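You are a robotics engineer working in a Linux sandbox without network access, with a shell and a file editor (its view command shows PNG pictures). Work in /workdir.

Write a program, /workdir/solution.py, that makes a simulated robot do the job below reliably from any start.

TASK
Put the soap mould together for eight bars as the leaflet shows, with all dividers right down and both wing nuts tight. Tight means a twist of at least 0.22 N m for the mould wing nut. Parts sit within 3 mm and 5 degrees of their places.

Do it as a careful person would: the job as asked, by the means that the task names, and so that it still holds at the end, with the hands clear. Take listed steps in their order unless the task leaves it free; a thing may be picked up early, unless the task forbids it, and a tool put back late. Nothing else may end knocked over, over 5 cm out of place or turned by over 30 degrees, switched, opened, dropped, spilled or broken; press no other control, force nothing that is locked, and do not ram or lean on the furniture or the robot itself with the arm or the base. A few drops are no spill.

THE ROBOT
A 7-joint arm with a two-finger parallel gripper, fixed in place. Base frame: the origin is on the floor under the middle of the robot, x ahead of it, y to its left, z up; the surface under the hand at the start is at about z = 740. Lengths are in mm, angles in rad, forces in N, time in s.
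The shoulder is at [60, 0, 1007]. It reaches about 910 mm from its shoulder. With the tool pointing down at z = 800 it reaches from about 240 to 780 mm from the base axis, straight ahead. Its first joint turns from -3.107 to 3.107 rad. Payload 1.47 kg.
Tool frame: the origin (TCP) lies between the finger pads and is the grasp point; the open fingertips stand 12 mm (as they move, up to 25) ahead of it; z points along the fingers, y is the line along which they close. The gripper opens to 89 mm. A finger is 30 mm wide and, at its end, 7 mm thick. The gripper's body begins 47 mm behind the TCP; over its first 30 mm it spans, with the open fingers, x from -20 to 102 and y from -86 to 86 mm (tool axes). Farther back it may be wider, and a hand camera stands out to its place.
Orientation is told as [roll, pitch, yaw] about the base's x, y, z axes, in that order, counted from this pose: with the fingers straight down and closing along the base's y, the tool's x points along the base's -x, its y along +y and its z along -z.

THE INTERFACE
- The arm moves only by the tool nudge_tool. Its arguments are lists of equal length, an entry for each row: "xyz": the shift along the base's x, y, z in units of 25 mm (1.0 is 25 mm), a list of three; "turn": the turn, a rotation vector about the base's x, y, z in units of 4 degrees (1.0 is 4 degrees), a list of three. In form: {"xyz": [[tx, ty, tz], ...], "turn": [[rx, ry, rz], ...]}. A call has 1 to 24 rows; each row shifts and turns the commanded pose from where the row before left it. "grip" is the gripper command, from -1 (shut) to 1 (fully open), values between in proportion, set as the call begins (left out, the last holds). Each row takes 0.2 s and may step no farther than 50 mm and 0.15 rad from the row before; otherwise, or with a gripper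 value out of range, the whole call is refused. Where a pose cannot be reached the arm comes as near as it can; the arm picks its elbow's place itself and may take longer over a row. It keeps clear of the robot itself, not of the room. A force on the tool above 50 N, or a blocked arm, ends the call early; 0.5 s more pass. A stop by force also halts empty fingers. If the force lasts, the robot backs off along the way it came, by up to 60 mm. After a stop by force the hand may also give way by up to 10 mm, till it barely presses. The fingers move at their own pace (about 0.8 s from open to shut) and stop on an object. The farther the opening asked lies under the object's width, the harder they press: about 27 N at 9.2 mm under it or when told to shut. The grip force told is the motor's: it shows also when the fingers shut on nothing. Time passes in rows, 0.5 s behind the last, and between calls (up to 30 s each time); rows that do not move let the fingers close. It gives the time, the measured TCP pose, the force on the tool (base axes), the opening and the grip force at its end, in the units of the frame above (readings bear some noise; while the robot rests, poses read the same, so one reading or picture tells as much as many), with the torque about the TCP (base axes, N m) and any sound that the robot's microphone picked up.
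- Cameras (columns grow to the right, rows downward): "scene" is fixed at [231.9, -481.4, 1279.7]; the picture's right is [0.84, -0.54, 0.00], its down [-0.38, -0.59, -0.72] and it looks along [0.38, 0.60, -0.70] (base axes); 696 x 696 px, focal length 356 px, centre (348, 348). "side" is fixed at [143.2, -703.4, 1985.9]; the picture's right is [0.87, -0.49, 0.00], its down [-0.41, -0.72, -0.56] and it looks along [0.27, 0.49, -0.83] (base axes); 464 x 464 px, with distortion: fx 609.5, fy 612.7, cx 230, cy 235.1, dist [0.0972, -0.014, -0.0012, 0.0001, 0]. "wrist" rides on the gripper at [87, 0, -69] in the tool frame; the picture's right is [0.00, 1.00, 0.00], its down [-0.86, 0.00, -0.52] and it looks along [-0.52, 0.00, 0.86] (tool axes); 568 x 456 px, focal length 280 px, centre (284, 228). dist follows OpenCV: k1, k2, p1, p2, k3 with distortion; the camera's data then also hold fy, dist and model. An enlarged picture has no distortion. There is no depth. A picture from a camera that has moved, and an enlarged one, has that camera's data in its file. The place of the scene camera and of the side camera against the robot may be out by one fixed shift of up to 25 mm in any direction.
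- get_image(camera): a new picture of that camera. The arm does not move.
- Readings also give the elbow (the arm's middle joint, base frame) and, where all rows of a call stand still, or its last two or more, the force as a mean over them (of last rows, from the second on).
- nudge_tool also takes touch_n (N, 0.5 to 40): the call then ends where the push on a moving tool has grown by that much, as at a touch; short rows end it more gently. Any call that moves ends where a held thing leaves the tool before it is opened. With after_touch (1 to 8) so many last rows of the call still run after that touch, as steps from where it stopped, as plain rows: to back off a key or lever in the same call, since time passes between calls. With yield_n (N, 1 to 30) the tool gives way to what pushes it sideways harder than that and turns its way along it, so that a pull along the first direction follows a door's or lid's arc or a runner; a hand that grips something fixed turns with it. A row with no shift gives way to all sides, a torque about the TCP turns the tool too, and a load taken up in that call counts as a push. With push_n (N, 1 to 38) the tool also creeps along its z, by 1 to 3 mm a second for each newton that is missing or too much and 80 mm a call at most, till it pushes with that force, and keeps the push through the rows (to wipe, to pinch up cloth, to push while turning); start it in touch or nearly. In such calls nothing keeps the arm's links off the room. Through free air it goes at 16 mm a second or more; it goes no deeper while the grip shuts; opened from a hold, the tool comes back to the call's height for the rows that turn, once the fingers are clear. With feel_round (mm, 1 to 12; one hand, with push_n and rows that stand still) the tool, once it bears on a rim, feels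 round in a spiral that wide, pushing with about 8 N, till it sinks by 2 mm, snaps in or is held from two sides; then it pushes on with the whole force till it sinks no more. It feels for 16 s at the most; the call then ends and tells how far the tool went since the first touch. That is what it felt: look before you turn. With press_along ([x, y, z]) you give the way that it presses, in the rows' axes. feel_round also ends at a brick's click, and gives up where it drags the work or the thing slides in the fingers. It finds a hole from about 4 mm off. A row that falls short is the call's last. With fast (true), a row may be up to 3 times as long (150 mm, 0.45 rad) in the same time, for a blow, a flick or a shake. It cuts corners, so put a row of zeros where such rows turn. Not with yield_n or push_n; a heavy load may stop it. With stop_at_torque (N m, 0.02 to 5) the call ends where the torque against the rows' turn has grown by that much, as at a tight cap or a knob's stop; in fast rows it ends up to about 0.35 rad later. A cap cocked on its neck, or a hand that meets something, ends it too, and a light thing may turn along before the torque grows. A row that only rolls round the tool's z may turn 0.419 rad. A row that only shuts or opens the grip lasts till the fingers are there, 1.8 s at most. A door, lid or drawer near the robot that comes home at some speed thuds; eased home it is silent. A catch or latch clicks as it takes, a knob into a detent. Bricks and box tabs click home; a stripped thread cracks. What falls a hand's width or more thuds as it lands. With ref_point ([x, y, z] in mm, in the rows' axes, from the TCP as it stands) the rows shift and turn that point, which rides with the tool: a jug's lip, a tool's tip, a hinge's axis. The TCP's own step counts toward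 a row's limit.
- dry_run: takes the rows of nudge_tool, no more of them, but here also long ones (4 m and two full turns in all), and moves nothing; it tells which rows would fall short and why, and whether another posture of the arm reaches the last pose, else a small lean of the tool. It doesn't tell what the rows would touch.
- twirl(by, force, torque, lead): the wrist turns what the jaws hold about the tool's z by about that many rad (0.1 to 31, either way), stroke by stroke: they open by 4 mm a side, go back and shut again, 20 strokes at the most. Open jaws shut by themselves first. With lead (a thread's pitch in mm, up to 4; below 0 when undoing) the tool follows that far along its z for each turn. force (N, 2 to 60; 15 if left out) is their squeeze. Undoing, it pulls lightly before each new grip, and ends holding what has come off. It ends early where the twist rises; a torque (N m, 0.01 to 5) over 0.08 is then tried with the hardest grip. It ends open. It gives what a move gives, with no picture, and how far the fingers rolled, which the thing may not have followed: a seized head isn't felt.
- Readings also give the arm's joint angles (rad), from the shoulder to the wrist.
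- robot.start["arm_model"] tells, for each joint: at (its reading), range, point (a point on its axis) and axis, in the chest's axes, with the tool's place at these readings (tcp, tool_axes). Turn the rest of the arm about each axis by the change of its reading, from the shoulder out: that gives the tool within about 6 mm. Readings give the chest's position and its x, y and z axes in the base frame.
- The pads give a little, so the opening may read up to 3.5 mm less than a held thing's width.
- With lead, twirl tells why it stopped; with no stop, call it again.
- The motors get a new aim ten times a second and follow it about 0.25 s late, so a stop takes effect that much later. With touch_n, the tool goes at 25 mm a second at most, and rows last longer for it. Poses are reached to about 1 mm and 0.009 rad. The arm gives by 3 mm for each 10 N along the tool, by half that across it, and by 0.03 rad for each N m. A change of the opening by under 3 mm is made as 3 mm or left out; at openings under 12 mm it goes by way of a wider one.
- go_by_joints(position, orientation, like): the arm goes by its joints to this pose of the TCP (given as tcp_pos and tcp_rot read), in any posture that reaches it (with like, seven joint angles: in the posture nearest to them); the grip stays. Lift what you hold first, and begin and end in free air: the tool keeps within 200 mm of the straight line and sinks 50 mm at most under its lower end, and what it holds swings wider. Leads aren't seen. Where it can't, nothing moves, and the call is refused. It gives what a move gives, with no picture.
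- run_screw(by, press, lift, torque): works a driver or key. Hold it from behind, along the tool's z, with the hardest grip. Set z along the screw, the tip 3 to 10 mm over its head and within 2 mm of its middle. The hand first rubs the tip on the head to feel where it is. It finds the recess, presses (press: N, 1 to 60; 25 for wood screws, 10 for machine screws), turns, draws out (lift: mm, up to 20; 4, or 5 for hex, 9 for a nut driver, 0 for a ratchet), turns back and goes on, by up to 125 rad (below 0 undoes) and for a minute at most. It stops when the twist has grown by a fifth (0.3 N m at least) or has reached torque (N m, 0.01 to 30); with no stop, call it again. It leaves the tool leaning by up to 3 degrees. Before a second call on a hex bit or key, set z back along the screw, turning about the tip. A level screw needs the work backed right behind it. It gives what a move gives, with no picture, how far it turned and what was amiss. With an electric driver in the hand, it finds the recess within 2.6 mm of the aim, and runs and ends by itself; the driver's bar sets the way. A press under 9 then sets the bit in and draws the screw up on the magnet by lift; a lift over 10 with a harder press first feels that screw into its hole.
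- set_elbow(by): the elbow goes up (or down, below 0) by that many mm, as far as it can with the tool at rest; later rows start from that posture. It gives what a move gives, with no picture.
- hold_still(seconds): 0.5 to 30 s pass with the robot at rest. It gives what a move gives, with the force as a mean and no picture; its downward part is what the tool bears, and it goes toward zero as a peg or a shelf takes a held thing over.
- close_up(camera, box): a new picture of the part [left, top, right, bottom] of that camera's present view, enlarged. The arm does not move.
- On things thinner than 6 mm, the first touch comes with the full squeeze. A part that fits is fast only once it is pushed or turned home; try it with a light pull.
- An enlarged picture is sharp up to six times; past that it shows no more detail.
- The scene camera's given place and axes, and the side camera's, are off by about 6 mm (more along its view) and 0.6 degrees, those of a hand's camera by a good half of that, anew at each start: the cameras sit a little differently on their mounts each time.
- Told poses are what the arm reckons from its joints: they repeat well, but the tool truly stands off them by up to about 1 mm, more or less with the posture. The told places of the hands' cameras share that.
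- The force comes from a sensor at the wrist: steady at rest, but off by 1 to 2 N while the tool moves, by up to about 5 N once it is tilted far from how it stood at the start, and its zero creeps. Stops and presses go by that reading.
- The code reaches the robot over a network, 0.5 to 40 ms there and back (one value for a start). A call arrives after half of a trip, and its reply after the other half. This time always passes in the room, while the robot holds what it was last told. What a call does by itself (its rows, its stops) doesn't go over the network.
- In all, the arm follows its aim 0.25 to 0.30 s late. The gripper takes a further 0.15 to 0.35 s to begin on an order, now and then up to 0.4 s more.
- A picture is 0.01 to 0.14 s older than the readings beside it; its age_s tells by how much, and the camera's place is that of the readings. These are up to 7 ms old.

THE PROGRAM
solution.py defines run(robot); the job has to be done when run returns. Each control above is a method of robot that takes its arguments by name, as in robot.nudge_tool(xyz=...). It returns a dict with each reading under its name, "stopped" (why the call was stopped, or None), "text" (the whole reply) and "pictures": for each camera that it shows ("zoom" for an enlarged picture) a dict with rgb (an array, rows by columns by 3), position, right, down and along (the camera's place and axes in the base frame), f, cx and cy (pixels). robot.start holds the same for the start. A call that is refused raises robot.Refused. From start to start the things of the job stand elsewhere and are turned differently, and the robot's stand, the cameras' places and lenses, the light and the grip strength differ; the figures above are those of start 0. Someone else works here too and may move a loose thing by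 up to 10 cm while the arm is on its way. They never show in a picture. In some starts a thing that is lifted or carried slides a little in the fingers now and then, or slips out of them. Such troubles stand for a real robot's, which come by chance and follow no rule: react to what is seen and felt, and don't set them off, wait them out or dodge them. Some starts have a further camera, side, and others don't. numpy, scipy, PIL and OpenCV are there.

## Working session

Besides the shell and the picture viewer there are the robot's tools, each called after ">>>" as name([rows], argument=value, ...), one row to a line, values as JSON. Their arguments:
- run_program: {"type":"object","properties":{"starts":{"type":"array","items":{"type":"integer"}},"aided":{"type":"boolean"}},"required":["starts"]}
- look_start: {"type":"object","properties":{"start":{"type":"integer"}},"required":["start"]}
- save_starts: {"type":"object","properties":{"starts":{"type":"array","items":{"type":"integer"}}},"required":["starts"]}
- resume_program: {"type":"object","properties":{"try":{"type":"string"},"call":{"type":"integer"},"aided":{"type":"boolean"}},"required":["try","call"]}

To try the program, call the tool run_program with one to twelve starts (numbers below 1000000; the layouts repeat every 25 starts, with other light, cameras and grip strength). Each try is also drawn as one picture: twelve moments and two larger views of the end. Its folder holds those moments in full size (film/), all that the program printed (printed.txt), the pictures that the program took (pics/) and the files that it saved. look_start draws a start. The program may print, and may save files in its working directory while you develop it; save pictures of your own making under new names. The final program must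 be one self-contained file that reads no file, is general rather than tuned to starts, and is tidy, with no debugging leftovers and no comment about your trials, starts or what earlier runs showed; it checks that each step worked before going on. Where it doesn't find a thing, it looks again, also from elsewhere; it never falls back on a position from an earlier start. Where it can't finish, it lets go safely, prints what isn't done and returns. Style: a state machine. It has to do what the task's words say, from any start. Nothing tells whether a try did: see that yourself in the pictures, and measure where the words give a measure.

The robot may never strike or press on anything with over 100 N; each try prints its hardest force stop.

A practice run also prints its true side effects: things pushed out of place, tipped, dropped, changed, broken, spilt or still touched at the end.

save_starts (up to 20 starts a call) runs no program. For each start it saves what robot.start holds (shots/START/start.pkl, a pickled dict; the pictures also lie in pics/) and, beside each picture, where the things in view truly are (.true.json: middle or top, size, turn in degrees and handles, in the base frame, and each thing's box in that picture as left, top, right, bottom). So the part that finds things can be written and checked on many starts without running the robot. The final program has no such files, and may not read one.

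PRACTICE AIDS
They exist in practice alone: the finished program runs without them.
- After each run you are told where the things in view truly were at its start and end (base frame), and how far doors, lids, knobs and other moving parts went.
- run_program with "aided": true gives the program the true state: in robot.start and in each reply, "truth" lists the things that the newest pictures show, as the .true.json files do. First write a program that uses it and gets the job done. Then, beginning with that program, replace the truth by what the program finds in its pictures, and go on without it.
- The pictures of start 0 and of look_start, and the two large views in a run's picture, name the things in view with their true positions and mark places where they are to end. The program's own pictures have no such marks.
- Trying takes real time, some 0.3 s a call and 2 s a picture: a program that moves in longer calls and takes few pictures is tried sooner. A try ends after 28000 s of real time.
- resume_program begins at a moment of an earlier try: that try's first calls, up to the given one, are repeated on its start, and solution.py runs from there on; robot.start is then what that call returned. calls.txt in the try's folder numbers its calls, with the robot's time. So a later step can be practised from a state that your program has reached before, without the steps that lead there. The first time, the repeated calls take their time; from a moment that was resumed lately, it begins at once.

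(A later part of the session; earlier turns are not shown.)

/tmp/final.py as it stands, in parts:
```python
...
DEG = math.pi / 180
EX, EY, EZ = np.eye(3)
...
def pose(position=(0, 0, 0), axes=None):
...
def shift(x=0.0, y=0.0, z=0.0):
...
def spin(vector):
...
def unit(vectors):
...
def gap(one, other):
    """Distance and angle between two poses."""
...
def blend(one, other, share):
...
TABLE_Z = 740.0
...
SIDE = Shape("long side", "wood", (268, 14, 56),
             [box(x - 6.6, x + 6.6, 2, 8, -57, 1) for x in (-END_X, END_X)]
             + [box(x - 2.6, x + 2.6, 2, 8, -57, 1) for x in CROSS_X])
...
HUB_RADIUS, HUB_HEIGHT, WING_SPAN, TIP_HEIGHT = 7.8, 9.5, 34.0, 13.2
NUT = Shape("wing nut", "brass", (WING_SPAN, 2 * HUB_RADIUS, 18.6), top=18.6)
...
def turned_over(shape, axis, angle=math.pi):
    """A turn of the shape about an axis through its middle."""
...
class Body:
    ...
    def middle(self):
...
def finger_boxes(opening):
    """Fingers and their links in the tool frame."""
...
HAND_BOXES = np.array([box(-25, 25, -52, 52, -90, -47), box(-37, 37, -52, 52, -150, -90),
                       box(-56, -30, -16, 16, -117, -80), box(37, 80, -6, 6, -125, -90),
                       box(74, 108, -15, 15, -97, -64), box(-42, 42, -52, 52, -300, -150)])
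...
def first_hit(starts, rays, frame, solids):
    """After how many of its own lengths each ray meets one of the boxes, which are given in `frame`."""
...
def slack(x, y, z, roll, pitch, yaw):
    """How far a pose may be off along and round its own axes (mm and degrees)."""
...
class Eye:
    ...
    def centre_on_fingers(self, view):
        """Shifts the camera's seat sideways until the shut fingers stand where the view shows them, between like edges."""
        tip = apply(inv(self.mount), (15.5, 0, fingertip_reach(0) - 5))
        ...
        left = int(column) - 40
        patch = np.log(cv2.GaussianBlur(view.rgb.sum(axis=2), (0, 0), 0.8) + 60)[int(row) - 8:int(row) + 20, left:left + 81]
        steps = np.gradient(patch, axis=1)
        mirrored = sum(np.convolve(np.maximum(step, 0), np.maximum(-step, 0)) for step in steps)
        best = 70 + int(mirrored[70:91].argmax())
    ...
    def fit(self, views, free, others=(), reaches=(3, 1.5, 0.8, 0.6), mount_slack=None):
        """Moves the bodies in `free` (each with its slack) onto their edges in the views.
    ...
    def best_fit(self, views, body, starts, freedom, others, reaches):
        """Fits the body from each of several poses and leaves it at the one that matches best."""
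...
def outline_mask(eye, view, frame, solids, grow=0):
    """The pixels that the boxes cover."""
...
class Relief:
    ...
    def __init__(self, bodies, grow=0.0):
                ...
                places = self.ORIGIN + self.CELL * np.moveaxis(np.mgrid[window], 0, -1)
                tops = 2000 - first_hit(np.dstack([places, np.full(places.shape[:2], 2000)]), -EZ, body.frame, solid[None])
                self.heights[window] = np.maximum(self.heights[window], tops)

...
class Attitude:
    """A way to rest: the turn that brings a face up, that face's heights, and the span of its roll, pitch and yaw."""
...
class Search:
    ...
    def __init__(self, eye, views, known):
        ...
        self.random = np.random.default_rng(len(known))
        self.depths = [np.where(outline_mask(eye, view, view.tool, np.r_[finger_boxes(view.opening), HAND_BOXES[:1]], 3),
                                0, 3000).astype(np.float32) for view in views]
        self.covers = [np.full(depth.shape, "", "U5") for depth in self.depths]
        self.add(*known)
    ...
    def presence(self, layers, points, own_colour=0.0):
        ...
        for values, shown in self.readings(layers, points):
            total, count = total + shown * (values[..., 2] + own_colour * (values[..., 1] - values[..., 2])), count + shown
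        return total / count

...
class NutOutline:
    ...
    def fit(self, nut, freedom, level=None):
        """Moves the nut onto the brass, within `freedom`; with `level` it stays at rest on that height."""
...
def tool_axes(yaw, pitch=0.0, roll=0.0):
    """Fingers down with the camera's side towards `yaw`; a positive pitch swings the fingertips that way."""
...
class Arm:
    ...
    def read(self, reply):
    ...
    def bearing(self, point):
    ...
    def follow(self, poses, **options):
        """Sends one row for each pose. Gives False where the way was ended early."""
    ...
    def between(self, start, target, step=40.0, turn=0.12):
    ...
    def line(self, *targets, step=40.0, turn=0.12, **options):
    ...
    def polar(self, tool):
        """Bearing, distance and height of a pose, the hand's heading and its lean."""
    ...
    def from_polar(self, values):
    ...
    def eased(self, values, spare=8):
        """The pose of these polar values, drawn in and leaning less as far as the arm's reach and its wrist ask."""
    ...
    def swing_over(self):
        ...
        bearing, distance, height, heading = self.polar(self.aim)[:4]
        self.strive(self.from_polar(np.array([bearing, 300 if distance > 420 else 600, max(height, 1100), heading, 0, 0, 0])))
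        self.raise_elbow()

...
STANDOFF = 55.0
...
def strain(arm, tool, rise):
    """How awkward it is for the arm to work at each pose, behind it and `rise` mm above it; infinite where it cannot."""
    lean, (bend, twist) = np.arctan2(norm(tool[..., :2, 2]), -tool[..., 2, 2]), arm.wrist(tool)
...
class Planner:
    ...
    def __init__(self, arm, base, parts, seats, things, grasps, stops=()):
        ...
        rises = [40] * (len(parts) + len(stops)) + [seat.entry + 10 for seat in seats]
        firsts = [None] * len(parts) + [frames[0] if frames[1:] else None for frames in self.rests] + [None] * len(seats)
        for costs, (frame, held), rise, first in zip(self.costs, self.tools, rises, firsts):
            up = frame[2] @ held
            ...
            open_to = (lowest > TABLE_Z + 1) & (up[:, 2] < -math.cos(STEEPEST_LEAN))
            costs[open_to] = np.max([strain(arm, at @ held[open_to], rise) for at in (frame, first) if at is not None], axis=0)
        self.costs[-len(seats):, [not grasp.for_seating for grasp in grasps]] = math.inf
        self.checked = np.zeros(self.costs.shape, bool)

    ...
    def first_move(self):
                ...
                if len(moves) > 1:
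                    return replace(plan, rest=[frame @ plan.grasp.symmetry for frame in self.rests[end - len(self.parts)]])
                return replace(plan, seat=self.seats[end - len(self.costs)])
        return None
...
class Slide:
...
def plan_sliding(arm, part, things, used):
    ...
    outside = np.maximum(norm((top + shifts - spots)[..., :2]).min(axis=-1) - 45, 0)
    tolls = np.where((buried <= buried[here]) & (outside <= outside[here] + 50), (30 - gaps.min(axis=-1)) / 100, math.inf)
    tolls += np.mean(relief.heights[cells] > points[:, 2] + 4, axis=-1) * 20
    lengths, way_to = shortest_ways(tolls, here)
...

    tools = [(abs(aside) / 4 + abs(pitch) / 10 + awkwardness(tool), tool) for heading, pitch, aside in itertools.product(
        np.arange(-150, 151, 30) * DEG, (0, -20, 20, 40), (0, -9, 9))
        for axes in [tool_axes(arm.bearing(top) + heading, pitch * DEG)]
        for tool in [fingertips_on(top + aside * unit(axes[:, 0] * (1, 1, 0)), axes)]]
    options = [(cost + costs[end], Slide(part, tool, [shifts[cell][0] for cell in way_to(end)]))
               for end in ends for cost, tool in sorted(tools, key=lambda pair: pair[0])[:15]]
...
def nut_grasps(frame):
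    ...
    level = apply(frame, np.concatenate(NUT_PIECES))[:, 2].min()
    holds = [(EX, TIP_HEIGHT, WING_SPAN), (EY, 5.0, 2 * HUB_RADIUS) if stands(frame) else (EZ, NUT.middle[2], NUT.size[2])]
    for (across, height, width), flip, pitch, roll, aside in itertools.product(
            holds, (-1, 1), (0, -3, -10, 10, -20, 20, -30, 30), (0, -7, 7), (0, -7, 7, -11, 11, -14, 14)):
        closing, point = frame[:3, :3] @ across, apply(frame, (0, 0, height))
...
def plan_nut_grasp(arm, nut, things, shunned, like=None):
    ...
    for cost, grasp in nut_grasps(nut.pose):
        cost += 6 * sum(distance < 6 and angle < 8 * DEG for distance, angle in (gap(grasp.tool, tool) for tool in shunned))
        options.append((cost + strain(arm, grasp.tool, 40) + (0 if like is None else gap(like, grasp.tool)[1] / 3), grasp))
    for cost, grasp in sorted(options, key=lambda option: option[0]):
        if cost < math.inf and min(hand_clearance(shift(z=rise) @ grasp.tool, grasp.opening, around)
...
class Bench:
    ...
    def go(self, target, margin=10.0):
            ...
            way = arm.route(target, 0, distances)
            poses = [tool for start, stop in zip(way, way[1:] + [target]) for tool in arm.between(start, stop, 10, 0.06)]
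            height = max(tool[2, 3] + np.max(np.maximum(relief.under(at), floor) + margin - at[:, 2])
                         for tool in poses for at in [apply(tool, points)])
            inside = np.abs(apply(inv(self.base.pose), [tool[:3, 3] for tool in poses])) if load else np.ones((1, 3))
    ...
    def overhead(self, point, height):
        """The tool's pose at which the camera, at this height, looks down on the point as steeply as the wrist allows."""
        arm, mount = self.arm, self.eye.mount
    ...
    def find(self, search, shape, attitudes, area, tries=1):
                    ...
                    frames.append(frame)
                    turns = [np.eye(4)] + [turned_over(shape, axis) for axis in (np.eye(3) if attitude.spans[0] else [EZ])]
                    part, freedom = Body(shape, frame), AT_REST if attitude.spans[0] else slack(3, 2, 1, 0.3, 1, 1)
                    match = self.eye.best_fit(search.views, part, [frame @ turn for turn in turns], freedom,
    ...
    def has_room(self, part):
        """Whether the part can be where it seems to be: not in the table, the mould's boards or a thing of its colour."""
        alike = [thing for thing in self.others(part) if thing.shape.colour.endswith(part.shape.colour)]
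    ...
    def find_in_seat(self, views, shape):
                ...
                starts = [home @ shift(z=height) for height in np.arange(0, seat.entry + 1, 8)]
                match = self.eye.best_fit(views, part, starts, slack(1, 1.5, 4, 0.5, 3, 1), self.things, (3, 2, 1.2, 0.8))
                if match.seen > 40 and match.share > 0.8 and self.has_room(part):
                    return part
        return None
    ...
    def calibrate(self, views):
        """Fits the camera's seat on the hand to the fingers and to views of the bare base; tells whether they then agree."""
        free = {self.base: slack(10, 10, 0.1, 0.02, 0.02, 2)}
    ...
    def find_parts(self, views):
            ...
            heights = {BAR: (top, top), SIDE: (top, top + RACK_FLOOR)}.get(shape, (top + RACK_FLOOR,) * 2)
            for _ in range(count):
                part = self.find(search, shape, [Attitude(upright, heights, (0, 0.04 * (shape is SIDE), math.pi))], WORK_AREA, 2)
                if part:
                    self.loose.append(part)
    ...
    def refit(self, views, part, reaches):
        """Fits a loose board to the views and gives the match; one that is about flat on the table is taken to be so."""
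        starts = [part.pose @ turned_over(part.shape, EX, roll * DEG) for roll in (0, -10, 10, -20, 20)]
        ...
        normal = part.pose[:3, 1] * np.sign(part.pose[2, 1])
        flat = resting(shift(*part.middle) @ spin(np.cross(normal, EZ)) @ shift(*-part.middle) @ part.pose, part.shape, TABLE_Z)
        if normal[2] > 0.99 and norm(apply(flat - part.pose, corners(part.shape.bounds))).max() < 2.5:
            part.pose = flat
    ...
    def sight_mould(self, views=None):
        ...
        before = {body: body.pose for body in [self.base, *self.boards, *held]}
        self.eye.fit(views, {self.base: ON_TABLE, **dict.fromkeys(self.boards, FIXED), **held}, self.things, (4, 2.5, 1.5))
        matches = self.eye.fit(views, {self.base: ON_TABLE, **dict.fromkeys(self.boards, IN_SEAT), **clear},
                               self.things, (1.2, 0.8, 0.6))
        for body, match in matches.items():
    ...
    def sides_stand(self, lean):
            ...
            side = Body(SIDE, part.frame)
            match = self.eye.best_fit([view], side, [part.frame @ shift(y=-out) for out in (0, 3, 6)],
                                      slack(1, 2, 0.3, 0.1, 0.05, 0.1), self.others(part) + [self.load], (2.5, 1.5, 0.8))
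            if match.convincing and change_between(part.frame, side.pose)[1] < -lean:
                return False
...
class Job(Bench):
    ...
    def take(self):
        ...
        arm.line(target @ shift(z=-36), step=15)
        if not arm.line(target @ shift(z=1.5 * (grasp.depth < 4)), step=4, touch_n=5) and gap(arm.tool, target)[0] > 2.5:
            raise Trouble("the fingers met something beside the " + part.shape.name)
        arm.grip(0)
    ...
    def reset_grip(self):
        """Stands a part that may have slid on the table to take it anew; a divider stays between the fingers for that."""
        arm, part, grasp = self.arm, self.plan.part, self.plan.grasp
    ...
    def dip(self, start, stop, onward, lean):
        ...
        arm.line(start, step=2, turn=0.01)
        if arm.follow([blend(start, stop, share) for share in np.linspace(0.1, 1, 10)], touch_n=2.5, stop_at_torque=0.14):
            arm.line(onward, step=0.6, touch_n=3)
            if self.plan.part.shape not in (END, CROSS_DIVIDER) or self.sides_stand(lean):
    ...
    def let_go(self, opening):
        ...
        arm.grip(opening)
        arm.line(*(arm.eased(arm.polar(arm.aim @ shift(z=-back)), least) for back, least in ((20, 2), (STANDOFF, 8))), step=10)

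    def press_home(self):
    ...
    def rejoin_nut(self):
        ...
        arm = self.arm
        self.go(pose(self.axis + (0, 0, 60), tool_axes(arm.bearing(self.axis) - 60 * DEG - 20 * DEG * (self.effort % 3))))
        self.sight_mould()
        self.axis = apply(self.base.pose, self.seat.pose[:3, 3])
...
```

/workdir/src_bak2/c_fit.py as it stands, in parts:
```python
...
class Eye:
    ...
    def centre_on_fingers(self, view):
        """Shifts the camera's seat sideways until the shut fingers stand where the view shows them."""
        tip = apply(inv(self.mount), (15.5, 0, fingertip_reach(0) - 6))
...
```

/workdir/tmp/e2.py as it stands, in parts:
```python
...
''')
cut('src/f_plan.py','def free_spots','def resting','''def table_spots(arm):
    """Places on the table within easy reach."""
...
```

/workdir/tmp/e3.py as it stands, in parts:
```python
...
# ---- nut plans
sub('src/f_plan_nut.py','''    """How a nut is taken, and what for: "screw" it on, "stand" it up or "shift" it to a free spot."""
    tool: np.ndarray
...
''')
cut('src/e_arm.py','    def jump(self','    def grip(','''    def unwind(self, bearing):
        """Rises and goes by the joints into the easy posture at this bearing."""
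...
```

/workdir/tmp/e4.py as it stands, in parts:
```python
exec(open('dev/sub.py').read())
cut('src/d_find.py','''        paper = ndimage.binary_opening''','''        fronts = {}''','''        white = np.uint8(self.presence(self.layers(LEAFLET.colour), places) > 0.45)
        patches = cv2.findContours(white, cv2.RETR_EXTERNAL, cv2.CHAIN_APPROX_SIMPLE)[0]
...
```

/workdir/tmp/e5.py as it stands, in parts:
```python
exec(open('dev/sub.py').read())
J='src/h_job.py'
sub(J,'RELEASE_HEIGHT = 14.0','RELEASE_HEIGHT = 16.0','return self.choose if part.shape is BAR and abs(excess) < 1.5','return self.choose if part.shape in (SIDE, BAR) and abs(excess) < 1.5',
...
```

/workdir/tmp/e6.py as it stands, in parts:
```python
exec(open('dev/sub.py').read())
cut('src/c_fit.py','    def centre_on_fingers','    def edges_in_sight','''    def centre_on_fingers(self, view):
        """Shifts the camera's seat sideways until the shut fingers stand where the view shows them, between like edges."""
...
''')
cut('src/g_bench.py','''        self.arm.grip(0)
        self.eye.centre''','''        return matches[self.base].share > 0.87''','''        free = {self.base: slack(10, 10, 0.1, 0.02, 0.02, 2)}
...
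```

```bash
cd /workdir && python3 - <<'E'
exec(open('dev/sub.py').read())
sub('src/c_fit.py',
'''"""Shifts the camera's seat sideways until the shut fingers stand where the view shows them, between like edges."""''',
'''"""Shifts the camera's seat sideways until the shut fingers stand where the view shows them."""''',
'''        patch = np.log(cv2.GaussianBlur(view.rgb.sum(axis=2), (0, 0), 0.8) + 60)[int(row) - 8:int(row) + 20, left:left + 81]
        steps = np.gradient(patch, axis=1)
''','''        brightness = np.log(cv2.GaussianBlur(view.rgb.sum(axis=2), (0, 0), 0.8) + 60)
        steps = np.gradient(brightness[int(row) - 8:int(row) + 20, left:left + 81], axis=1)
''')
sub('src/d_find.py',
'''                tops = 2000 - first_hit(np.dstack([places, np.full(places.shape[:2], 2000)]), -EZ, body.frame, solid[None])
''','''                above = np.dstack([places, np.full(places.shape[:2], 2000)])
                tops = 2000 - first_hit(above, -EZ, body.frame, solid[None])
''',
'''        self.depths = [np.where(outline_mask(eye, view, view.tool, np.r_[finger_boxes(view.opening), HAND_BOXES[:1]], 3),
                                0, 3000).astype(np.float32) for view in views]
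''','''        hands = [outline_mask(eye, view, view.tool, np.r_[finger_boxes(view.opening), HAND_BOXES[:1]], 3)
                 for view in views]
        self.depths = [np.where(hand, 0, 3000).astype(np.float32) for hand in hands]
''',
'''            total, count = total + shown * (values[..., 2] + own_colour * (values[..., 1] - values[..., 2])), count + shown
''','''            total = total + shown * (values[..., 2] + own_colour * (values[..., 1] - values[..., 2]))
            count = count + shown
''')
sub('src/e_arm.py',
'''        self.strive(self.from_polar(np.array([bearing, 300 if distance > 420 else 600, max(height, 1100), heading, 0, 0, 0])))
''','''        distance = 300 if distance > 420 else 600
        self.strive(self.from_polar(np.array([bearing, distance, max(height, 1100), heading, 0, 0, 0])))
''')
sub('src/f_plan.py',
'''"""How awkward it is for the arm to work at each pose, behind it and `rise` mm above it; infinite where it cannot."""''',
'''"""How awkward it is to work at each pose, behind it and `rise` mm above it; infinite where the arm cannot."""''',
'''        firsts = [None] * len(parts) + [frames[0] if frames[1:] else None for frames in self.rests] + [None] * len(seats)
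''','''        firsts = ([None] * len(parts) + [frames[0] if frames[1:] else None for frames in self.rests]
                  + [None] * len(seats))
''',
'''            costs[open_to] = np.max([strain(arm, at @ held[open_to], rise) for at in (frame, first) if at is not None], axis=0)
''','''            costs[open_to] = np.max([strain(arm, at @ held[open_to], rise)
                                     for at in (frame, first) if at is not None], axis=0)
''',
'''                    return replace(plan, rest=[frame @ plan.grasp.symmetry for frame in self.rests[end - len(self.parts)]])
''','''                    rest = self.rests[end - len(self.parts)]
                    return replace(plan, rest=[frame @ plan.grasp.symmetry for frame in rest])
''',
'''    tolls = np.where((buried <= buried[here]) & (outside <= outside[here] + 50), (30 - gaps.min(axis=-1)) / 100, math.inf)
''','''    passable = (buried <= buried[here]) & (outside <= outside[here] + 50)
    tolls = np.where(passable, (30 - gaps.min(axis=-1)) / 100, math.inf)
''',
'''    tools = [(abs(aside) / 4 + abs(pitch) / 10 + awkwardness(tool), tool) for heading, pitch, aside in itertools.product(
        np.arange(-150, 151, 30) * DEG, (0, -20, 20, 40), (0, -9, 9))
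        for axes in [tool_axes(arm.bearing(top) + heading, pitch * DEG)]
        for tool in [fingertips_on(top + aside * unit(axes[:, 0] * (1, 1, 0)), axes)]]
''','''    tools = []
    for heading, pitch, aside in itertools.product(np.arange(-150, 151, 30) * DEG, (0, -20, 20, 40), (0, -9, 9)):
        axes = tool_axes(arm.bearing(top) + heading, pitch * DEG)
        tool = fingertips_on(top + aside * unit(axes[:, 0] * (1, 1, 0)), axes)
        tools.append((abs(aside) / 4 + abs(pitch) / 10 + awkwardness(tool), tool))
''')
sub('src/f_plan_nut.py',
'''    holds = [(EX, TIP_HEIGHT, WING_SPAN), (EY, 5.0, 2 * HUB_RADIUS) if stands(frame) else (EZ, NUT.middle[2], NUT.size[2])]
''','''    holds = [(EX, TIP_HEIGHT, WING_SPAN),
             (EY, 5.0, 2 * HUB_RADIUS) if stands(frame) else (EZ, NUT.middle[2], NUT.size[2])]
''',
'''        cost += 6 * sum(distance < 6 and angle < 8 * DEG for distance, angle in (gap(grasp.tool, tool) for tool in shunned))
        options.append((cost + strain(arm, grasp.tool, 40) + (0 if like is None else gap(like, grasp.tool)[1] / 3), grasp))
''','''        gaps = [gap(grasp.tool, tool) for tool in shunned]
        cost += 6 * sum(distance < 6 and angle < 8 * DEG for distance, angle in gaps)
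        change = 0 if like is None else gap(like, grasp.tool)[1]
        options.append((cost + strain(arm, grasp.tool, 40) + change / 3, grasp))
''')
sub('src/g_bench.py',
'''            poses = [tool for start, stop in zip(way, way[1:] + [target]) for tool in arm.between(start, stop, 10, 0.06)]
''','''            poses = [tool for start, stop in zip(way, way[1:] + [target])
                     for tool in arm.between(start, stop, 10, 0.06)]
''',
'''"""The tool's pose at which the camera, at this height, looks down on the point as steeply as the wrist allows."""''',
'''"""The tool's pose at which the camera, at this height, looks down on the point as steeply as it can."""''',
'''                    turns = [np.eye(4)] + [turned_over(shape, axis) for axis in (np.eye(3) if attitude.spans[0] else [EZ])]
''','''                    axes = np.eye(3) if attitude.spans[0] else [EZ]
                    turns = [np.eye(4)] + [turned_over(shape, axis) for axis in axes]
''',
'''"""Whether the part can be where it seems to be: not in the table, the mould's boards or a thing of its colour."""''',
'''"""Whether the part can be where it seems: not in the table, the mould's boards or a thing of its colour."""''',
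'''                match = self.eye.best_fit(views, part, starts, slack(1, 1.5, 4, 0.5, 3, 1), self.things, (3, 2, 1.2, 0.8))
''','''                match = self.eye.best_fit(views, part, starts, slack(1, 1.5, 4, 0.5, 3, 1), self.things,
                                          (3, 2, 1.2, 0.8))
''',
'''"""Fits the camera's seat on the hand to the fingers and to views of the bare base; tells whether they then agree."""''',
'''"""Fits the camera's seat on the hand to the fingers and to views of the base; tells whether they agree."""''',
'''            for _ in range(count):
                part = self.find(search, shape, [Attitude(upright, heights, (0, 0.04 * (shape is SIDE), math.pi))], WORK_AREA, 2)
''','''            attitude = Attitude(upright, heights, (0, 0.04 * (shape is SIDE), math.pi))
            for _ in range(count):
                part = self.find(search, shape, [attitude], WORK_AREA, 2)
''',
'''"""Fits a loose board to the views and gives the match; one that is about flat on the table is taken to be so."""''',
'''"""Fits a loose board to the views and gives the match; one about flat on the table is taken to be so."""''',
'''        flat = resting(shift(*part.middle) @ spin(np.cross(normal, EZ)) @ shift(*-part.middle) @ part.pose, part.shape, TABLE_Z)
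''','''        levelled = shift(*part.middle) @ spin(np.cross(normal, EZ)) @ shift(*-part.middle) @ part.pose
        flat = resting(levelled, part.shape, TABLE_Z)
''',
'''        self.eye.fit(views, {self.base: ON_TABLE, **dict.fromkeys(self.boards, FIXED), **held}, self.things, (4, 2.5, 1.5))
''','''        self.eye.fit(views, {self.base: ON_TABLE, **dict.fromkeys(self.boards, FIXED), **held},
                     self.things, (4, 2.5, 1.5))
''',
'''            match = self.eye.best_fit([view], side, [part.frame @ shift(y=-out) for out in (0, 3, 6)],
                                      slack(1, 2, 0.3, 0.1, 0.05, 0.1), self.others(part) + [self.load], (2.5, 1.5, 0.8))
''','''            starts = [part.frame @ shift(y=-out) for out in (0, 3, 6)]
            match = self.eye.best_fit([view], side, starts, slack(1, 2, 0.3, 0.1, 0.05, 0.1),
                                      self.others(part) + [self.load], (2.5, 1.5, 0.8))
''')
sub('src/h_job.py',
'''        if not arm.line(target @ shift(z=1.5 * (grasp.depth < 4)), step=4, touch_n=5) and gap(arm.tool, target)[0] > 2.5:
''','''        arrived = arm.line(target @ shift(z=1.5 * (grasp.depth < 4)), step=4, touch_n=5)
        if not arrived and gap(arm.tool, target)[0] > 2.5:
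''',
'''"""Stands a part that may have slid on the table to take it anew; a divider stays between the fingers for that."""''',
'''"""Stands a part that may have slid on the table to take it anew; a divider stays between the fingers."""''',
'''        if arm.follow([blend(start, stop, share) for share in np.linspace(0.1, 1, 10)], touch_n=2.5, stop_at_torque=0.14):
''','''        way = [blend(start, stop, share) for share in np.linspace(0.1, 1, 10)]
        if arm.follow(way, touch_n=2.5, stop_at_torque=0.14):
''',
'''        arm.line(*(arm.eased(arm.polar(arm.aim @ shift(z=-back)), least) for back, least in ((20, 2), (STANDOFF, 8))), step=10)
''','''        way = [arm.eased(arm.polar(arm.aim @ shift(z=-back)), spare) for back, spare in ((20, 2), (STANDOFF, 8))]
        arm.line(*way, step=10)
''',
'''        self.go(pose(self.axis + (0, 0, 60), tool_axes(arm.bearing(self.axis) - 60 * DEG - 20 * DEG * (self.effort % 3))))
''','''        heading = -(60 + 20 * (self.effort % 3)) * DEG
        self.go(pose(self.axis + (0, 0, 60), tool_axes(arm.bearing(self.axis) + heading)))
''')
E
for f in src/*.py; do awk -v f=$f 'length>120{print f":"NR":"$0}' $f; done; grep -n "^\(def\|class\|@\)" -B3 /tmp/final.py | head -0; cat src/[a-y]_*.py > /tmp/final.py; python3 -m py_compile /tmp/final.py; python3 - <<'E'
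import re
s=open('/tmp/final.py').read()
# blank-line check
L=s.split('\n')
for i,l in enumerate(L):
    if re.match(r'(def |class |@|# ---)',l) and i>2:
        if not (L[i-1]=='' and L[i-2]=='') and not L[i-1].startswith('@') and not L[i-2].startswith('# ---'): print('blank',i+1,l[:50])
    if l=='' and L[i-1]=='' and L[i-2]=='' and i>2: print('three',i+1)
    if l.rstrip()!=l: print('ws',i+1)
print(len(L))
E
head -60 dev/hooks.py
```

```text
blank 715 # ------------------------------------------------
blank 1480 # ------------------------------------------------
2626

# ======== dev hooks
import pickle, traceback, time
np.set_printoptions(precision=2, suppress=True, linewidth=200)
LOG=open('log.txt','w'); VIEWS=[]; CALLS=[0]
def log(*a): LOG.write("\n"+" ".join(map(str,a))); LOG.flush()
G0=0
def desc(T):
    r=Rotation.from_matrix(T[:3,:3]).as_euler('xyz')/DEG
    return '[%.2f %.2f %.2f | %.2f %.2f %.2f]'%(*T[:3,3],*r)
class Spy:
    def __init__(s,robot): s.r=robot; s.start=robot.start; s.Refused=robot.Refused; s.truth=robot.start.get('truth'); s.all={}; s.note(robot.start)
    def note(s,r):
        if r.get('truth'):
            s.truth=r['truth']
            for t in r['truth']: s.all[(t['name'],tuple(t['centre']))]=t
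    def __getattr__(s,n):
        if n.startswith('__'): raise AttributeError(n)
        f=getattr(s.r,n)
        def g(**k):
            CALLS[0]+=1; r=f(**k); s.note(r)
            if 'tcp_pos' in r:
                o=' '.join('%s=%s'%(a[:5],round(b,2) if isinstance(b,float) else b) for a,b in k.items() if a not in('xyz','turn','like','position','orientation'))
                st=r['stopped'] or ''; st='TOUCH'+st.split()[3] if 'force on the tool changed' in st else 'TORQ'+st.split()[3] if 'torque grew' in st else st
                LOG.write('\n #%d %s%s %s p %.1f %.1f %.1f F %.1f %.1f %.1f M %.2f %.2f %.2f o%.1f %s'%(CALLS[0],n[0],len(k.get('xyz',[])) or '',o,*r['tcp_pos'],*r['force'],*r['wrist_torque'],r['opening'],st)+' '.join(l for l in r['text'].split('\n') if 'ound' in l or 'short' in l))
            return r
        return g
_follow=Arm.follow
def follow(self,*a,**k):
    r=_follow(self,*a,**k); LOG.write(' e %.1f %.1f %.1f'%tuple((self.tool-self.aim)[:3,3])); return r
Arm.follow=follow
_look=Arm.look
def look(self,window=None):
    v=_look(self,window); v.n=len(VIEWS); v.call=CALLS[0]
    d={k:x for k,x in vars(v).items() if k not in('_keys','rgb')}; d['png']=cv2.imencode('.png',np.clip(v.rgb,0,255).astype(np.uint8))[1]
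    VIEWS.append(d); return v
def mark(v,bodies,mount):
    if getattr(v,'n',1e9)<len(VIEWS): VIEWS[v.n].update(bodies=bodies,mount=mount.copy())
Arm.look=look
_fit=Eye.fit
def fit(self,views,free,others=(),*a,**k):
    before={b:b.pose.copy() for b in free}
    m=_fit(self,views,free,others,*a,**k)
    if not getattr(self,'quiet',0):
        log('  fit v%s'%[v.n for v in views],'; '.join('%s%s %d/%d e%d d%s'%(ab(b.shape),'*' if b.held else '',m[b].found,m[b].seen,m[b].ends,change_between(before[b],b.pose)*[1,1,1,57.3,57.3,57.3]) for b in free if free[b].max()>1e-5))
        for v in views: mark(v,[(b.shape.name,v.frame_of(b).copy()) for b in list(free)],self.mount)
    return m
Eye.fit=fit
def ab(sh): return ''.join(w[0] for w in sh.name.split()).upper()
_best=Eye.best_fit
def best_fit(self,views,body,*a):
    self.quiet=1; b=body.pose.copy(); m=_best(self,views,body,*a); self.quiet=0
    log('  best v%s'%[v.n for v in views],ab(body.shape),'%d/%d e%d'%(m.found,m.seen,m.ends),desc(body.pose),'d%s'%(change_between(b,body.pose)*[1,1,1,57.3,57.3,57.3]))
    for v in views: mark(v,[(body.shape.name,v.frame_of(body).copy())],self.mount)
    return m
Eye.best_fit=best_fit
_rect=Search.rectangles
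def rect(self,shape,att,area):
    r=_rect(self,shape,att,area); log('  rect',ab(shape),'%.2f'%r[0][0],desc(r[0][1])); return r
Search.rectangles=rect
```

```bash
cd /workdir && python3 - <<'E'
import glob
fs=sorted(glob.glob('src/[a-y]_*.py'))
for f in fs:
    s=open(f).read().rstrip('\n')+'\n'
    if f!=fs[-1]: s+='\n\n'
    open(f,'w').write(s)
E
cat src/[a-y]_*.py > /tmp/final.py; sed -n 710,718p /tmp/final.py; tail -3 /tmp/final.py; ls runs/043_start130/*carry_nut* runs/043_start136/*carry_nut*; cat dev/x18.py
```

```text
        places = table_grid(area)
        places[..., 2] = self.relief.under(places) + NUT.middle[2]
        amount = cv2.GaussianBlur(np.float32(self.presence(self.layers("brass"), places)), (0, 0), 2.5)
        peaks = (amount == ndimage.maximum_filter(amount, 15)) & (amount > 0.05)
        return sorted(zip(amount[peaks], places[peaks]), key=lambda spot: -spot[0])


# ---------------------------------------------------------------- the wing nuts in pictures


def run(robot):
    Job(robot).run()
runs/043_start130/ck_502_carry_nut.pkl
runs/043_start130/ck_521_carry_nut.pkl
runs/043_start130/ck_664_carry_nut.pkl
runs/043_start136/ck_511_carry_nut.pkl
runs/043_start136/ck_620_carry_nut.pkl
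RESUME='/workdir/runs/036_start110/ck_667_study_nut.pkl'
```

```bash
cd /workdir && echo "RESUME='/workdir/runs/043_start130/ck_664_carry_nut.pkl'" > dev/x18.py && ./mk dev/x18.py
```

```text
(no output)
```

>>> resume_program(try="043_start130", call=664)

```text
start 130: the program ran to its end; ended at 1233 s after 90 calls; force stops 0; side effects: none; picture: runs/044_start130/film.png
truly, at the start (base frame, mm): soap mould base middle [602.0, 12.0, 786.0], turned -5.0 degrees; long mould side middle [435.0, 448.0, 768.0], turned -120.0 degrees; long mould side middle [379.0, 68.0, 768.0], turned -105.0 degrees; short mould end middle [535.0, -187.0, 771.0], turned -180.0 degrees; short mould end middle [535.0, -363.0, 771.0], turned 0.0 degrees; long divider middle [535.0, 332.0, 771.0], turned -90.0 degrees; cross divider middle [535.0, -231.0, 771.0], turned 0.0 degrees; cross divider middle [535.0, -275.0, 771.0], turned 0.0 degrees; cross divider middle [535.0, -319.0, 771.0], turned 0.0 degrees; teal clamp bar middle [767.0, 225.0, 750.0], turned 74.0 degrees; teal clamp bar middle [845.0, -190.0, 750.0], turned 20.0 degrees; mould wing nut middle [344.0, -333.0, 748.0], turned 177.0 degrees; mould wing nut middle [397.0, -301.0, 748.0], turned 9.0 degrees
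truly, at the end (base frame, mm): soap mould base middle [602.0, 12.0, 786.0], turned -5.0 degrees; long mould side middle [609.0, 79.0, 783.0], turned 175.0 degrees; long mould side middle [596.0, -55.0, 783.0], turned -5.0 degrees; short mould end middle [495.0, 22.0, 786.0], turned -95.0 degrees; short mould end middle [710.0, 2.0, 786.0], turned 85.0 degrees; long divider middle [603.0, 12.0, 786.0], turned 174.0 degrees; cross divider middle [654.0, 7.0, 786.0], turned -95.0 degrees; cross divider middle [603.0, 12.0, 786.0], turned -95.0 degrees; cross divider middle [551.0, 17.0, 786.0], turned 85.0 degrees; teal clamp bar middle [724.0, 0.0, 813.0], turned 86.0 degrees; teal clamp bar middle [481.0, 23.0, 813.0], turned 85.0 degrees; mould wing nut middle [724.0, 0.0, 832.0], turned -116.0 degrees; mould wing nut middle [481.0, 23.0, 832.0], turned -116.0 degrees; soap mould leaflet middle [939.0, 108.0, 873.0], turned -84.0 degrees
The mould is together.
```

```bash
cd /workdir && W=170 ./lg runs/044_start130 | grep -A6 "start_nut" | head -20; W=170 ./lg runs/044_start130 | grep -A30 "== tighten" | tail -22
```

```text
== start_nut #672
 #673 n20 push_=4 p 723.2 -0.3 854.7 F -0.7 0.1 2.6 M -0.05 0.16 0.03 o15.6 e -0.3 0.2 -0.3
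 #674 h secon=0.5 p 723.2 -0.3 854.7 F -0.8 0.1 2.8 M -0.04 0.18 0.03 o15.6 
 #675 n10 touch=6 p 723.2 -0.3 854.7 F 0.9 0.2 -0.5 M -0.02 0.14 -0.02 o15.6 TOUCH10: e 0.0 0.0 -0.0
== screw #675
 #676 n1 grip=-0.01 p 723.2 -0.3 854.7 F 0.6 0.4 -0.1 M -0.06 0.08 -0.01 o43.6 e 0.0 0.0 -0.0
 #677 n1 p 723.3 -0.1 851.0 F 0.5 0.2 -0.4 M -0.05 0.06 0.00 o43.6 e 0.3 0.2 0.3
 #739 n1 p 723.6 -0.2 850.3 F 0.6 0.7 -0.3 M -0.11 0.08 0.00 o44.0 e 0.2 0.2 -0.4
 #740 n9 p 723.4 -1.0 850.6 F 0.6 0.6 -0.6 M -0.10 0.08 0.00 o44.0 e 0.0 -0.6 -0.1
 #741 n1 grip=-1.0 p 723.3 -0.7 851.0 F -0.8 0.6 -0.2 M 0.03 0.10 0.05 o14.8 e -0.1 -0.3 0.3
 #742 n1 p 723.3 -0.7 851.0 F -2.1 -0.7 0.0 M -0.08 0.08 0.23 o14.8 e -0.1 -0.3 0.3
 #743 n1 p 723.2 -0.7 851.0 F -1.7 -1.0 -0.1 M -0.03 0.12 0.24 o14.8 e -0.2 -0.3 0.3
 #744 n1 p 723.2 -0.7 851.0 F -2.0 -0.7 -0.1 M 0.03 0.10 0.23 o14.8 e -0.2 -0.3 0.3
 #745 n1 p 723.2 -0.7 851.0 F -1.9 -0.4 -0.1 M -0.02 0.09 0.32 o14.8 e -0.2 -0.3 0.3
 #746 n1 p 723.2 -0.6 851.0 F 0.1 -0.2 -0.5 M -0.16 0.16 0.36 o14.8 e -0.2 -0.2 0.3
 #747 n1 p 723.2 -0.6 851.0 F -0.8 -0.7 -0.2 M -0.18 0.12 0.39 o14.8 e -0.2 -0.2 0.3
 #748 n1 p 723.2 -0.6 851.0 F -1.1 -0.9 -0.5 M -0.01 0.04 0.40 o15.2 e -0.2 -0.2 0.3
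 #749 n1 p 723.2 -0.6 851.0 F -1.1 -1.0 -0.2 M -0.08 0.03 0.34 o14.8 e -0.2 -0.2 0.0
 #750 n1 grip=-0.01 p 723.3 -0.6 851.0 F 0.8 0.8 -0.4 M -0.12 0.12 0.00 o44.0 e -0.1 -0.2 0.0
 #751 n6 p 723.4 0.2 905.7 F 0.9 0.6 -0.6 M -0.10 0.13 0.00 o44.0 e 0.0 0.6 -0.3
== choose #751
== finish #751
 #752 n11 p 565.8 11.7 993.8 F 2.1 -0.4 -1.3 M 0.07 0.16 0.02 o44.0 e -0.6 0.3 -0.2
 #753 n1 p 566.3 11.6 994.1 F 2.4 0.0 -1.1 M 0.02 0.20 -0.01 o44.0 e -0.1 0.2 0.1
 fit v[2] B 113/116 e0 d[0.08 -0.09 -0.69 0.1 0 0.03]
 fit v[2] B 114/114 e0 d[0.12 0.26 -0.11 0.03 0.01 0.]; LS 85/96 e6 d[0.28 -0.34 0.01 0 0 -0.01]; LS 93/104 e10 d[0.12 0.48 -0.01 0 0 -0.06]; SE 30/36 e0 d[-0.05 0.06 0 0
!! The mould is together.
a long side [1.37 0.42 -0.14 | -0.29 -0.01 -0.12]
a long side [-0.19 -0.23 0.15 | 0.51 0.00 -0.07]
```

```bash
cd /workdir && cat src/[a-y]_*.py > solution.py && python3 -m py_compile solution.py && cp solution.py /tmp/final_v1.py && grep -n "open(\|pickle\|truth\|RESUME" solution.py; wc -l solution.py
```

```text
2628 solution.py
```

>>> run_program(starts=[137,138,139,140,141,142])

```text
start 137: the program ran to its end; ended at 3145 s after 1993 calls; force stops 0; side effects: none; picture: runs/045_start137/film.png
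truly, at the start (base frame, mm): soap mould base middle [646.0, 3.0, 786.0], turned 91.0 degrees; long mould side middle [421.0, 393.0, 751.0], turned -75.0 degrees; long mould side middle [585.0, 332.0, 774.0], turned 90.0 degrees; short mould end middle [535.0, -187.0, 771.0], turned -180.0 degrees; short mould end middle [535.0, -363.0, 771.0], turned 0.0 degrees; long divider middle [535.0, 332.0, 771.0], turned -90.0 degrees; cross divider middle [535.0, -231.0, 771.0], turned 0.0 degrees; cross divider middle [535.0, -275.0, 771.0], turned 0.0 degrees; cross divider middle [535.0, -319.0, 771.0], turned 0.0 degrees; teal clamp bar middle [718.0, 323.0, 750.0], turned 118.0 degrees; teal clamp bar middle [710.0, -291.0, 750.0], turned -119.0 degrees; mould wing nut middle [366.0, -452.0, 748.0], turned 64.0 degrees; mould wing nut middle [613.0, -433.0, 748.0], turned 38.0 degrees
truly, at the end (base frame, mm): soap mould base middle [753.0, 39.0, 786.0], turned 121.0 degrees; long mould side middle [696.0, 4.0, 783.0], turned 121.0 degrees; long mould side middle [811.0, 74.0, 783.0], turned -59.0 degrees; short mould end middle [810.0, -53.0, 786.0], turned 31.0 degrees; short mould end middle [696.0, 131.0, 786.0], turned -149.0 degrees; long divider middle [753.0, 39.0, 786.0], turned -59.0 degrees; cross divider middle [727.0, 83.0, 786.0], turned 31.0 degrees; cross divider middle [754.0, 39.0, 786.0], turned 31.0 degrees; cross divider middle [780.0, -5.0, 786.0], turned 31.0 degrees; teal clamp bar middle [817.0, -66.0, 813.0], turned -150.0 degrees; teal clamp bar middle [689.0, 144.0, 813.0], turned -149.0 degrees; mould wing nut middle [556.0, -54.0, 749.0], turned 117.0 degrees; mould wing nut middle [689.0, 143.0, 832.0], turned -103.0 degrees
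Setback: the part has left the fingers
Setback: the mould does not look as it did
Setback: the long side has to be gripped anew
Setback: a long side is not where it was
Setback: the wing nut does not get tight
Setback: the arm falls short of a pose
Setback: the arm falls short of a pose
Setback: the arm falls short of a pose
Setback: the arm falls short of a pose
Setback: the part has left the fingers
Setback: the arm falls short of a pose
Setback: the arm falls short of a pose
Setback: the arm falls short of a pose
Setback: the arm falls short of a pose
Setback: the arm falls short of a pose
Setback: the arm falls short of a pose
Setback: the arm falls short of a pose
Setback: the part has left the fingers
Setback: the arm falls short of a pose
Setback: the arm falls short of a pose
Setback: the part has left the fingers
Setback: the arm falls short of a pose
Setback: the part has left the fingers
Setback: the arm falls short of a pose
Setback: the arm falls short of a pose
Setback: the arm falls short of a pose
Setback: the arm falls short of a pose
Setback: the arm falls short of a pose
Setback: the arm falls short of a pose
Setback: the arm falls short of a pose
Setback: the arm falls short of a pose
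Setback: the arm falls short of a pose
Setback: the arm falls short of a pose
Setback: the arm falls short of a pose
Setback: the arm falls short of a pose
Setback: the arm falls short of a pose
Setback: the arm falls short of a pose
Setback: the arm falls short of a pose
Setback: the arm falls short of a pose
Setback: the arm falls short of a pose
Setback: the part has left the fingers
Not done: a wing nut

start 138: the program ran to its end; ended at 1489 s after 1000 calls; force stops 0; side effects: none; picture: runs/045_start138/film.png
truly, at the start (base frame, mm): soap mould base middle [551.0, 18.0, 786.0], turned -3.0 degrees; long mould side middle [447.0, 268.0, 772.0], turned 30.0 degrees; long mould side middle [635.0, 282.0, 774.0], turned 90.0 degrees; short mould end middle [585.0, -237.0, 771.0], turned -180.0 degrees; short mould end middle [585.0, -413.0, 771.0], turned 0.0 degrees; long divider middle [585.0, 282.0, 771.0], turned -90.0 degrees; cross divider middle [585.0, -281.0, 771.0], turned 0.0 degrees; cross divider middle [585.0, -325.0, 771.0], turned 0.0 degrees; cross divider middle [585.0, -369.0, 771.0], turned 0.0 degrees; teal clamp bar middle [755.0, 319.0, 750.0], turned -87.0 degrees; teal clamp bar middle [766.0, -336.0, 750.0], turned -89.0 degrees; mould wing nut middle [449.0, -468.0, 748.0], turned -44.0 degrees; mould wing nut middle [495.0, -452.0, 748.0], turned -98.0 degrees
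truly, at the end (base frame, mm): soap mould base middle [551.0, 19.0, 786.0], turned -3.0 degrees; long mould side middle [548.0, -49.0, 783.0], turned -3.0 degrees; long mould side middle [555.0, 86.0, 783.0], turned 177.0 degrees; short mould end middle [443.0, 24.0, 786.0], turned -93.0 degrees; short mould end middle [659.0, 13.0, 786.0], turned 87.0 degrees; long divider middle [551.0, 18.0, 786.0], turned 177.0 degrees; cross divider middle [603.0, 16.0, 786.0], turned 87.0 degrees; cross divider middle [499.0, 21.0, 786.0], turned -93.0 degrees; cross divider middle [552.0, 18.0, 786.0], turned 87.0 degrees; teal clamp bar middle [673.0, 12.0, 813.0], turned -95.0 degrees; teal clamp bar middle [429.0, 25.0, 813.0], turned -94.0 degrees; mould wing nut middle [673.0, 12.0, 832.0], turned -117.0 degrees; mould wing nut middle [429.0, 25.0, 832.0], turned 57.0 degrees; soap mould leaflet middle [932.0, 32.0, 873.0], turned -95.0 degrees
Setback: the fingers have not closed on the clamp bar
Setback: the fingers have not closed on the clamp bar
Setback: the fingers have not closed on the clamp bar
Setback: the wing nut does not get tight
Setback: the fingers have not closed on the wing nut
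Setback: the fingers have not closed on the wing nut
The mould does not look as the leaflet shows it.

start 139: the program ran to its end; ended at 1219 s after 720 calls; force stops 0; side effects: none; picture: runs/045_start139/film.png
truly, at the start (base frame, mm): soap mould base middle [480.0, 64.0, 786.0], turned 1.0 degrees; long mould side middle [783.0, 342.0, 768.0], turned 76.0 degrees; long mould side middle [585.0, 332.0, 774.0], turned 90.0 degrees; short mould end middle [535.0, -187.0, 771.0], turned -180.0 degrees; short mould end middle [535.0, -363.0, 771.0], turned 0.0 degrees; long divider middle [535.0, 332.0, 771.0], turned -90.0 degrees; cross divider middle [535.0, -231.0, 771.0], turned 0.0 degrees; cross divider middle [535.0, -275.0, 771.0], turned 0.0 degrees; cross divider middle [535.0, -319.0, 771.0], turned 0.0 degrees; teal clamp bar middle [684.0, 290.0, 750.0], turned -79.0 degrees; teal clamp bar middle [758.0, -403.0, 750.0], turned 175.0 degrees; mould wing nut middle [482.0, -457.0, 748.0], turned 107.0 degrees; mould wing nut middle [589.0, -486.0, 748.0], turned -30.0 degrees
truly, at the end (base frame, mm): soap mould base middle [480.0, 64.0, 786.0], turned 1.0 degrees; long mould side middle [479.0, 131.0, 783.0], turned -179.0 degrees; long mould side middle [481.0, -3.0, 783.0], turned 1.0 degrees; short mould end middle [372.0, 62.0, 786.0], turned -89.0 degrees; short mould end middle [588.0, 66.0, 786.0], turned 91.0 degrees; long divider middle [480.0, 64.0, 786.0], turned -179.0 degrees; cross divider middle [428.0, 63.0, 786.0], turned -89.0 degrees; cross divider middle [532.0, 64.0, 786.0], turned 91.0 degrees; cross divider middle [480.0, 64.0, 786.0], turned -89.0 degrees; teal clamp bar middle [602.0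, 65.0, 813.0], turned -89.0 degrees; teal clamp bar middle [359.0, 62.0, 813.0], turned -89.0 degrees; mould wing nut middle [602.0, 65.0, 832.0], turned -111.0 degrees; mould wing nut middle [358.0, 62.0, 832.0], turned -107.0 degrees
The mould is together.

start 140: the program ran to its end; ended at 1210 s after 772 calls; force stops 0; side effects: none; picture: runs/045_start140/film.png
truly, at the start (base frame, mm): soap mould base middle [550.0, 2.0, 786.0], turned 88.0 degrees; long mould side middle [388.0, 304.0, 768.0], turned -83.0 degrees; long mould side middle [585.0, 332.0, 774.0], turned 90.0 degrees; short mould end middle [535.0, -187.0, 771.0], turned -180.0 degrees; short mould end middle [535.0, -363.0, 771.0], turned 0.0 degrees; long divider middle [535.0, 332.0, 771.0], turned -90.0 degrees; cross divider middle [535.0, -231.0, 771.0], turned 0.0 degrees; cross divider middle [535.0, -275.0, 771.0], turned 0.0 degrees; cross divider middle [535.0, -319.0, 771.0], turned 0.0 degrees; teal clamp bar middle [689.0, 239.0, 750.0], turned 32.0 degrees; teal clamp bar middle [758.0, -292.0, 750.0], turned -145.0 degrees; mould wing nut middle [388.0, -409.0, 748.0], turned -64.0 degrees; mould wing nut middle [657.0, -457.0, 748.0], turned 136.0 degrees
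truly, at the end (base frame, mm): soap mould base middle [550.0, 2.0, 786.0], turned 88.0 degrees; long mould side middle [483.0, 4.0, 783.0], turned -92.0 degrees; long mould side middle [618.0, -1.0, 783.0], turned 88.0 degrees; short mould end middle [555.0, 109.0, 786.0], turned 178.0 degrees; short mould end middle [548.0, -106.0, 786.0], turned -2.0 degrees; long divider middle [551.0, 1.0, 786.0], turned -92.0 degrees; cross divider middle [553.0, 54.0, 786.0], turned -2.0 degrees; cross divider middle [551.0, 1.0, 786.0], turned -2.0 degrees; cross divider middle [550.0, -51.0, 786.0], turned -2.0 degrees; teal clamp bar middle [547.0, -120.0, 813.0], turned -2.0 degrees; teal clamp bar middle [555.0, 123.0, 813.0], turned -2.0 degrees; mould wing nut middle [546.0, -120.0, 832.0], turned -128.0 degrees; mould wing nut middle [555.0, 124.0, 832.0], turned -104.0 degrees
The mould is together.

start 141: the program ran to its end; ended at 1181 s after 755 calls; force stops 0; side effects: none; picture: runs/045_start141/film.png
truly, at the start (base frame, mm): soap mould base middle [481.0, -43.0, 786.0], turned 56.0 degrees; long mould side middle [407.0, 292.0, 768.0], turned -99.0 degrees; long mould side middle [753.0, 4.0, 768.0], turned 100.0 degrees; short mould end middle [535.0, -237.0, 771.0], turned -180.0 degrees; short mould end middle [535.0, -413.0, 771.0], turned 0.0 degrees; long divider middle [535.0, 282.0, 771.0], turned -90.0 degrees; cross divider middle [535.0, -281.0, 771.0], turned 0.0 degrees; cross divider middle [535.0, -325.0, 771.0], turned 0.0 degrees; cross divider middle [535.0, -369.0, 771.0], turned 0.0 degrees; teal clamp bar middle [715.0, 312.0, 750.0], turned 19.0 degrees; teal clamp bar middle [765.0, -244.0, 750.0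], turned 94.0 degrees; mould wing nut middle [478.0, -471.0, 748.0], turned 32.0 degrees; mould wing nut middle [467.0, -560.0, 748.0], turned 138.0 degrees
truly, at the end (base frame, mm): soap mould base middle [481.0, -42.0, 786.0], turned 55.0 degrees; long mould side middle [426.0, -4.0, 783.0], turned -125.0 degrees; long mould side middle [536.0, -81.0, 783.0], turned 55.0 degrees; short mould end middle [543.0, 46.0, 786.0], turned 145.0 degrees; short mould end middle [419.0, -131.0, 786.0], turned -35.0 degrees; long divider middle [481.0, -42.0, 786.0], turned -125.0 degrees; cross divider middle [481.0, -43.0, 786.0], turned -35.0 degrees; cross divider middle [511.0, 0.0, 786.0], turned -35.0 degrees; cross divider middle [452.0, -85.0, 786.0], turned -35.0 degrees; teal clamp bar middle [411.0, -143.0, 813.0], turned -35.0 degrees; teal clamp bar middle [551.0, 57.0, 813.0], turned 144.0 degrees; mould wing nut middle [411.0, -142.0, 832.0], turned 61.0 degrees; mould wing nut middle [550.0, 58.0, 832.0], turned -121.0 degrees
Setback: the part has left the fingers
The mould is together.

start 142: the program ran to its end; ended at 1077 s after 657 calls; force stops 0; side effects: none; picture: runs/045_start142/film.png
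truly, at the start (base frame, mm): soap mould base middle [587.0, -22.0, 786.0], turned 2.0 degrees; long mould side middle [628.0, 145.0, 768.0], turned -6.0 degrees; long mould side middle [585.0, 332.0, 774.0], turned 90.0 degrees; short mould end middle [535.0, -187.0, 771.0], turned -180.0 degrees; short mould end middle [535.0, -363.0, 771.0], turned 0.0 degrees; long divider middle [535.0, 332.0, 771.0], turned -90.0 degrees; cross divider middle [535.0, -231.0, 771.0], turned 0.0 degrees; cross divider middle [535.0, -275.0, 771.0], turned 0.0 degrees; cross divider middle [535.0, -319.0, 771.0], turned 0.0 degrees; teal clamp bar middle [702.0, 305.0, 750.0], turned 49.0 degrees; teal clamp bar middle [764.0, -251.0, 750.0], turned -79.0 degrees; mould wing nut middle [371.0, -299.0, 749.0], turned -33.0 degrees; mould wing nut middle [619.0, -421.0, 748.0], turned 115.0 degrees
truly, at the end (base frame, mm): soap mould base middle [588.0, -22.0, 786.0], turned 1.0 degrees; long mould side middle [590.0, -89.0, 783.0], turned 1.0 degrees; long mould side middle [586.0, 46.0, 783.0], turned -178.0 degrees; short mould end middle [696.0, -18.0, 786.0], turned 92.0 degrees; short mould end middle [480.0, -25.0, 786.0], turned -88.0 degrees; long divider middle [588.0, -22.0, 786.0], turned -178.0 degrees; cross divider middle [536.0, -23.0, 786.0], turned -89.0 degrees; cross divider middle [640.0, -21.0, 786.0], turned 91.0 degrees; cross divider middle [588.0, -21.0, 786.0], turned -88.0 degrees; teal clamp bar middle [710.0, -18.0, 813.0], turned -88.0 degrees; teal clamp bar middle [466.0, -25.0, 813.0], turned -88.0 degrees; mould wing nut middle [466.0, -25.0, 832.0], turned 60.0 degrees; mould wing nut middle [710.0, -18.0, 832.0], turned -123.0 degrees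; soap mould leaflet middle [965.0, 17.0, 873.0], turned -90.0 degrees
The mould is together.
```

```bash
cd /workdir && ls runs/045_start137 | head; ls runs/045_start137/pics | wc -l; head -5 runs/045_start137/calls.txt | cut -c1-300; grep -n "stop_at_torque\|push_n" runs/045_start137/calls.txt | cut -c1-200 | tail -60
```

```text
calls.txt
film
film.png
pics
printed.txt
solution.py
496
1 0.8 s nudge_tool
2 1.7 s nudge_tool
3 5.3 s go_by_joints
4 7.2 s nudge_tool
5 8.0 s nudge_tool
```

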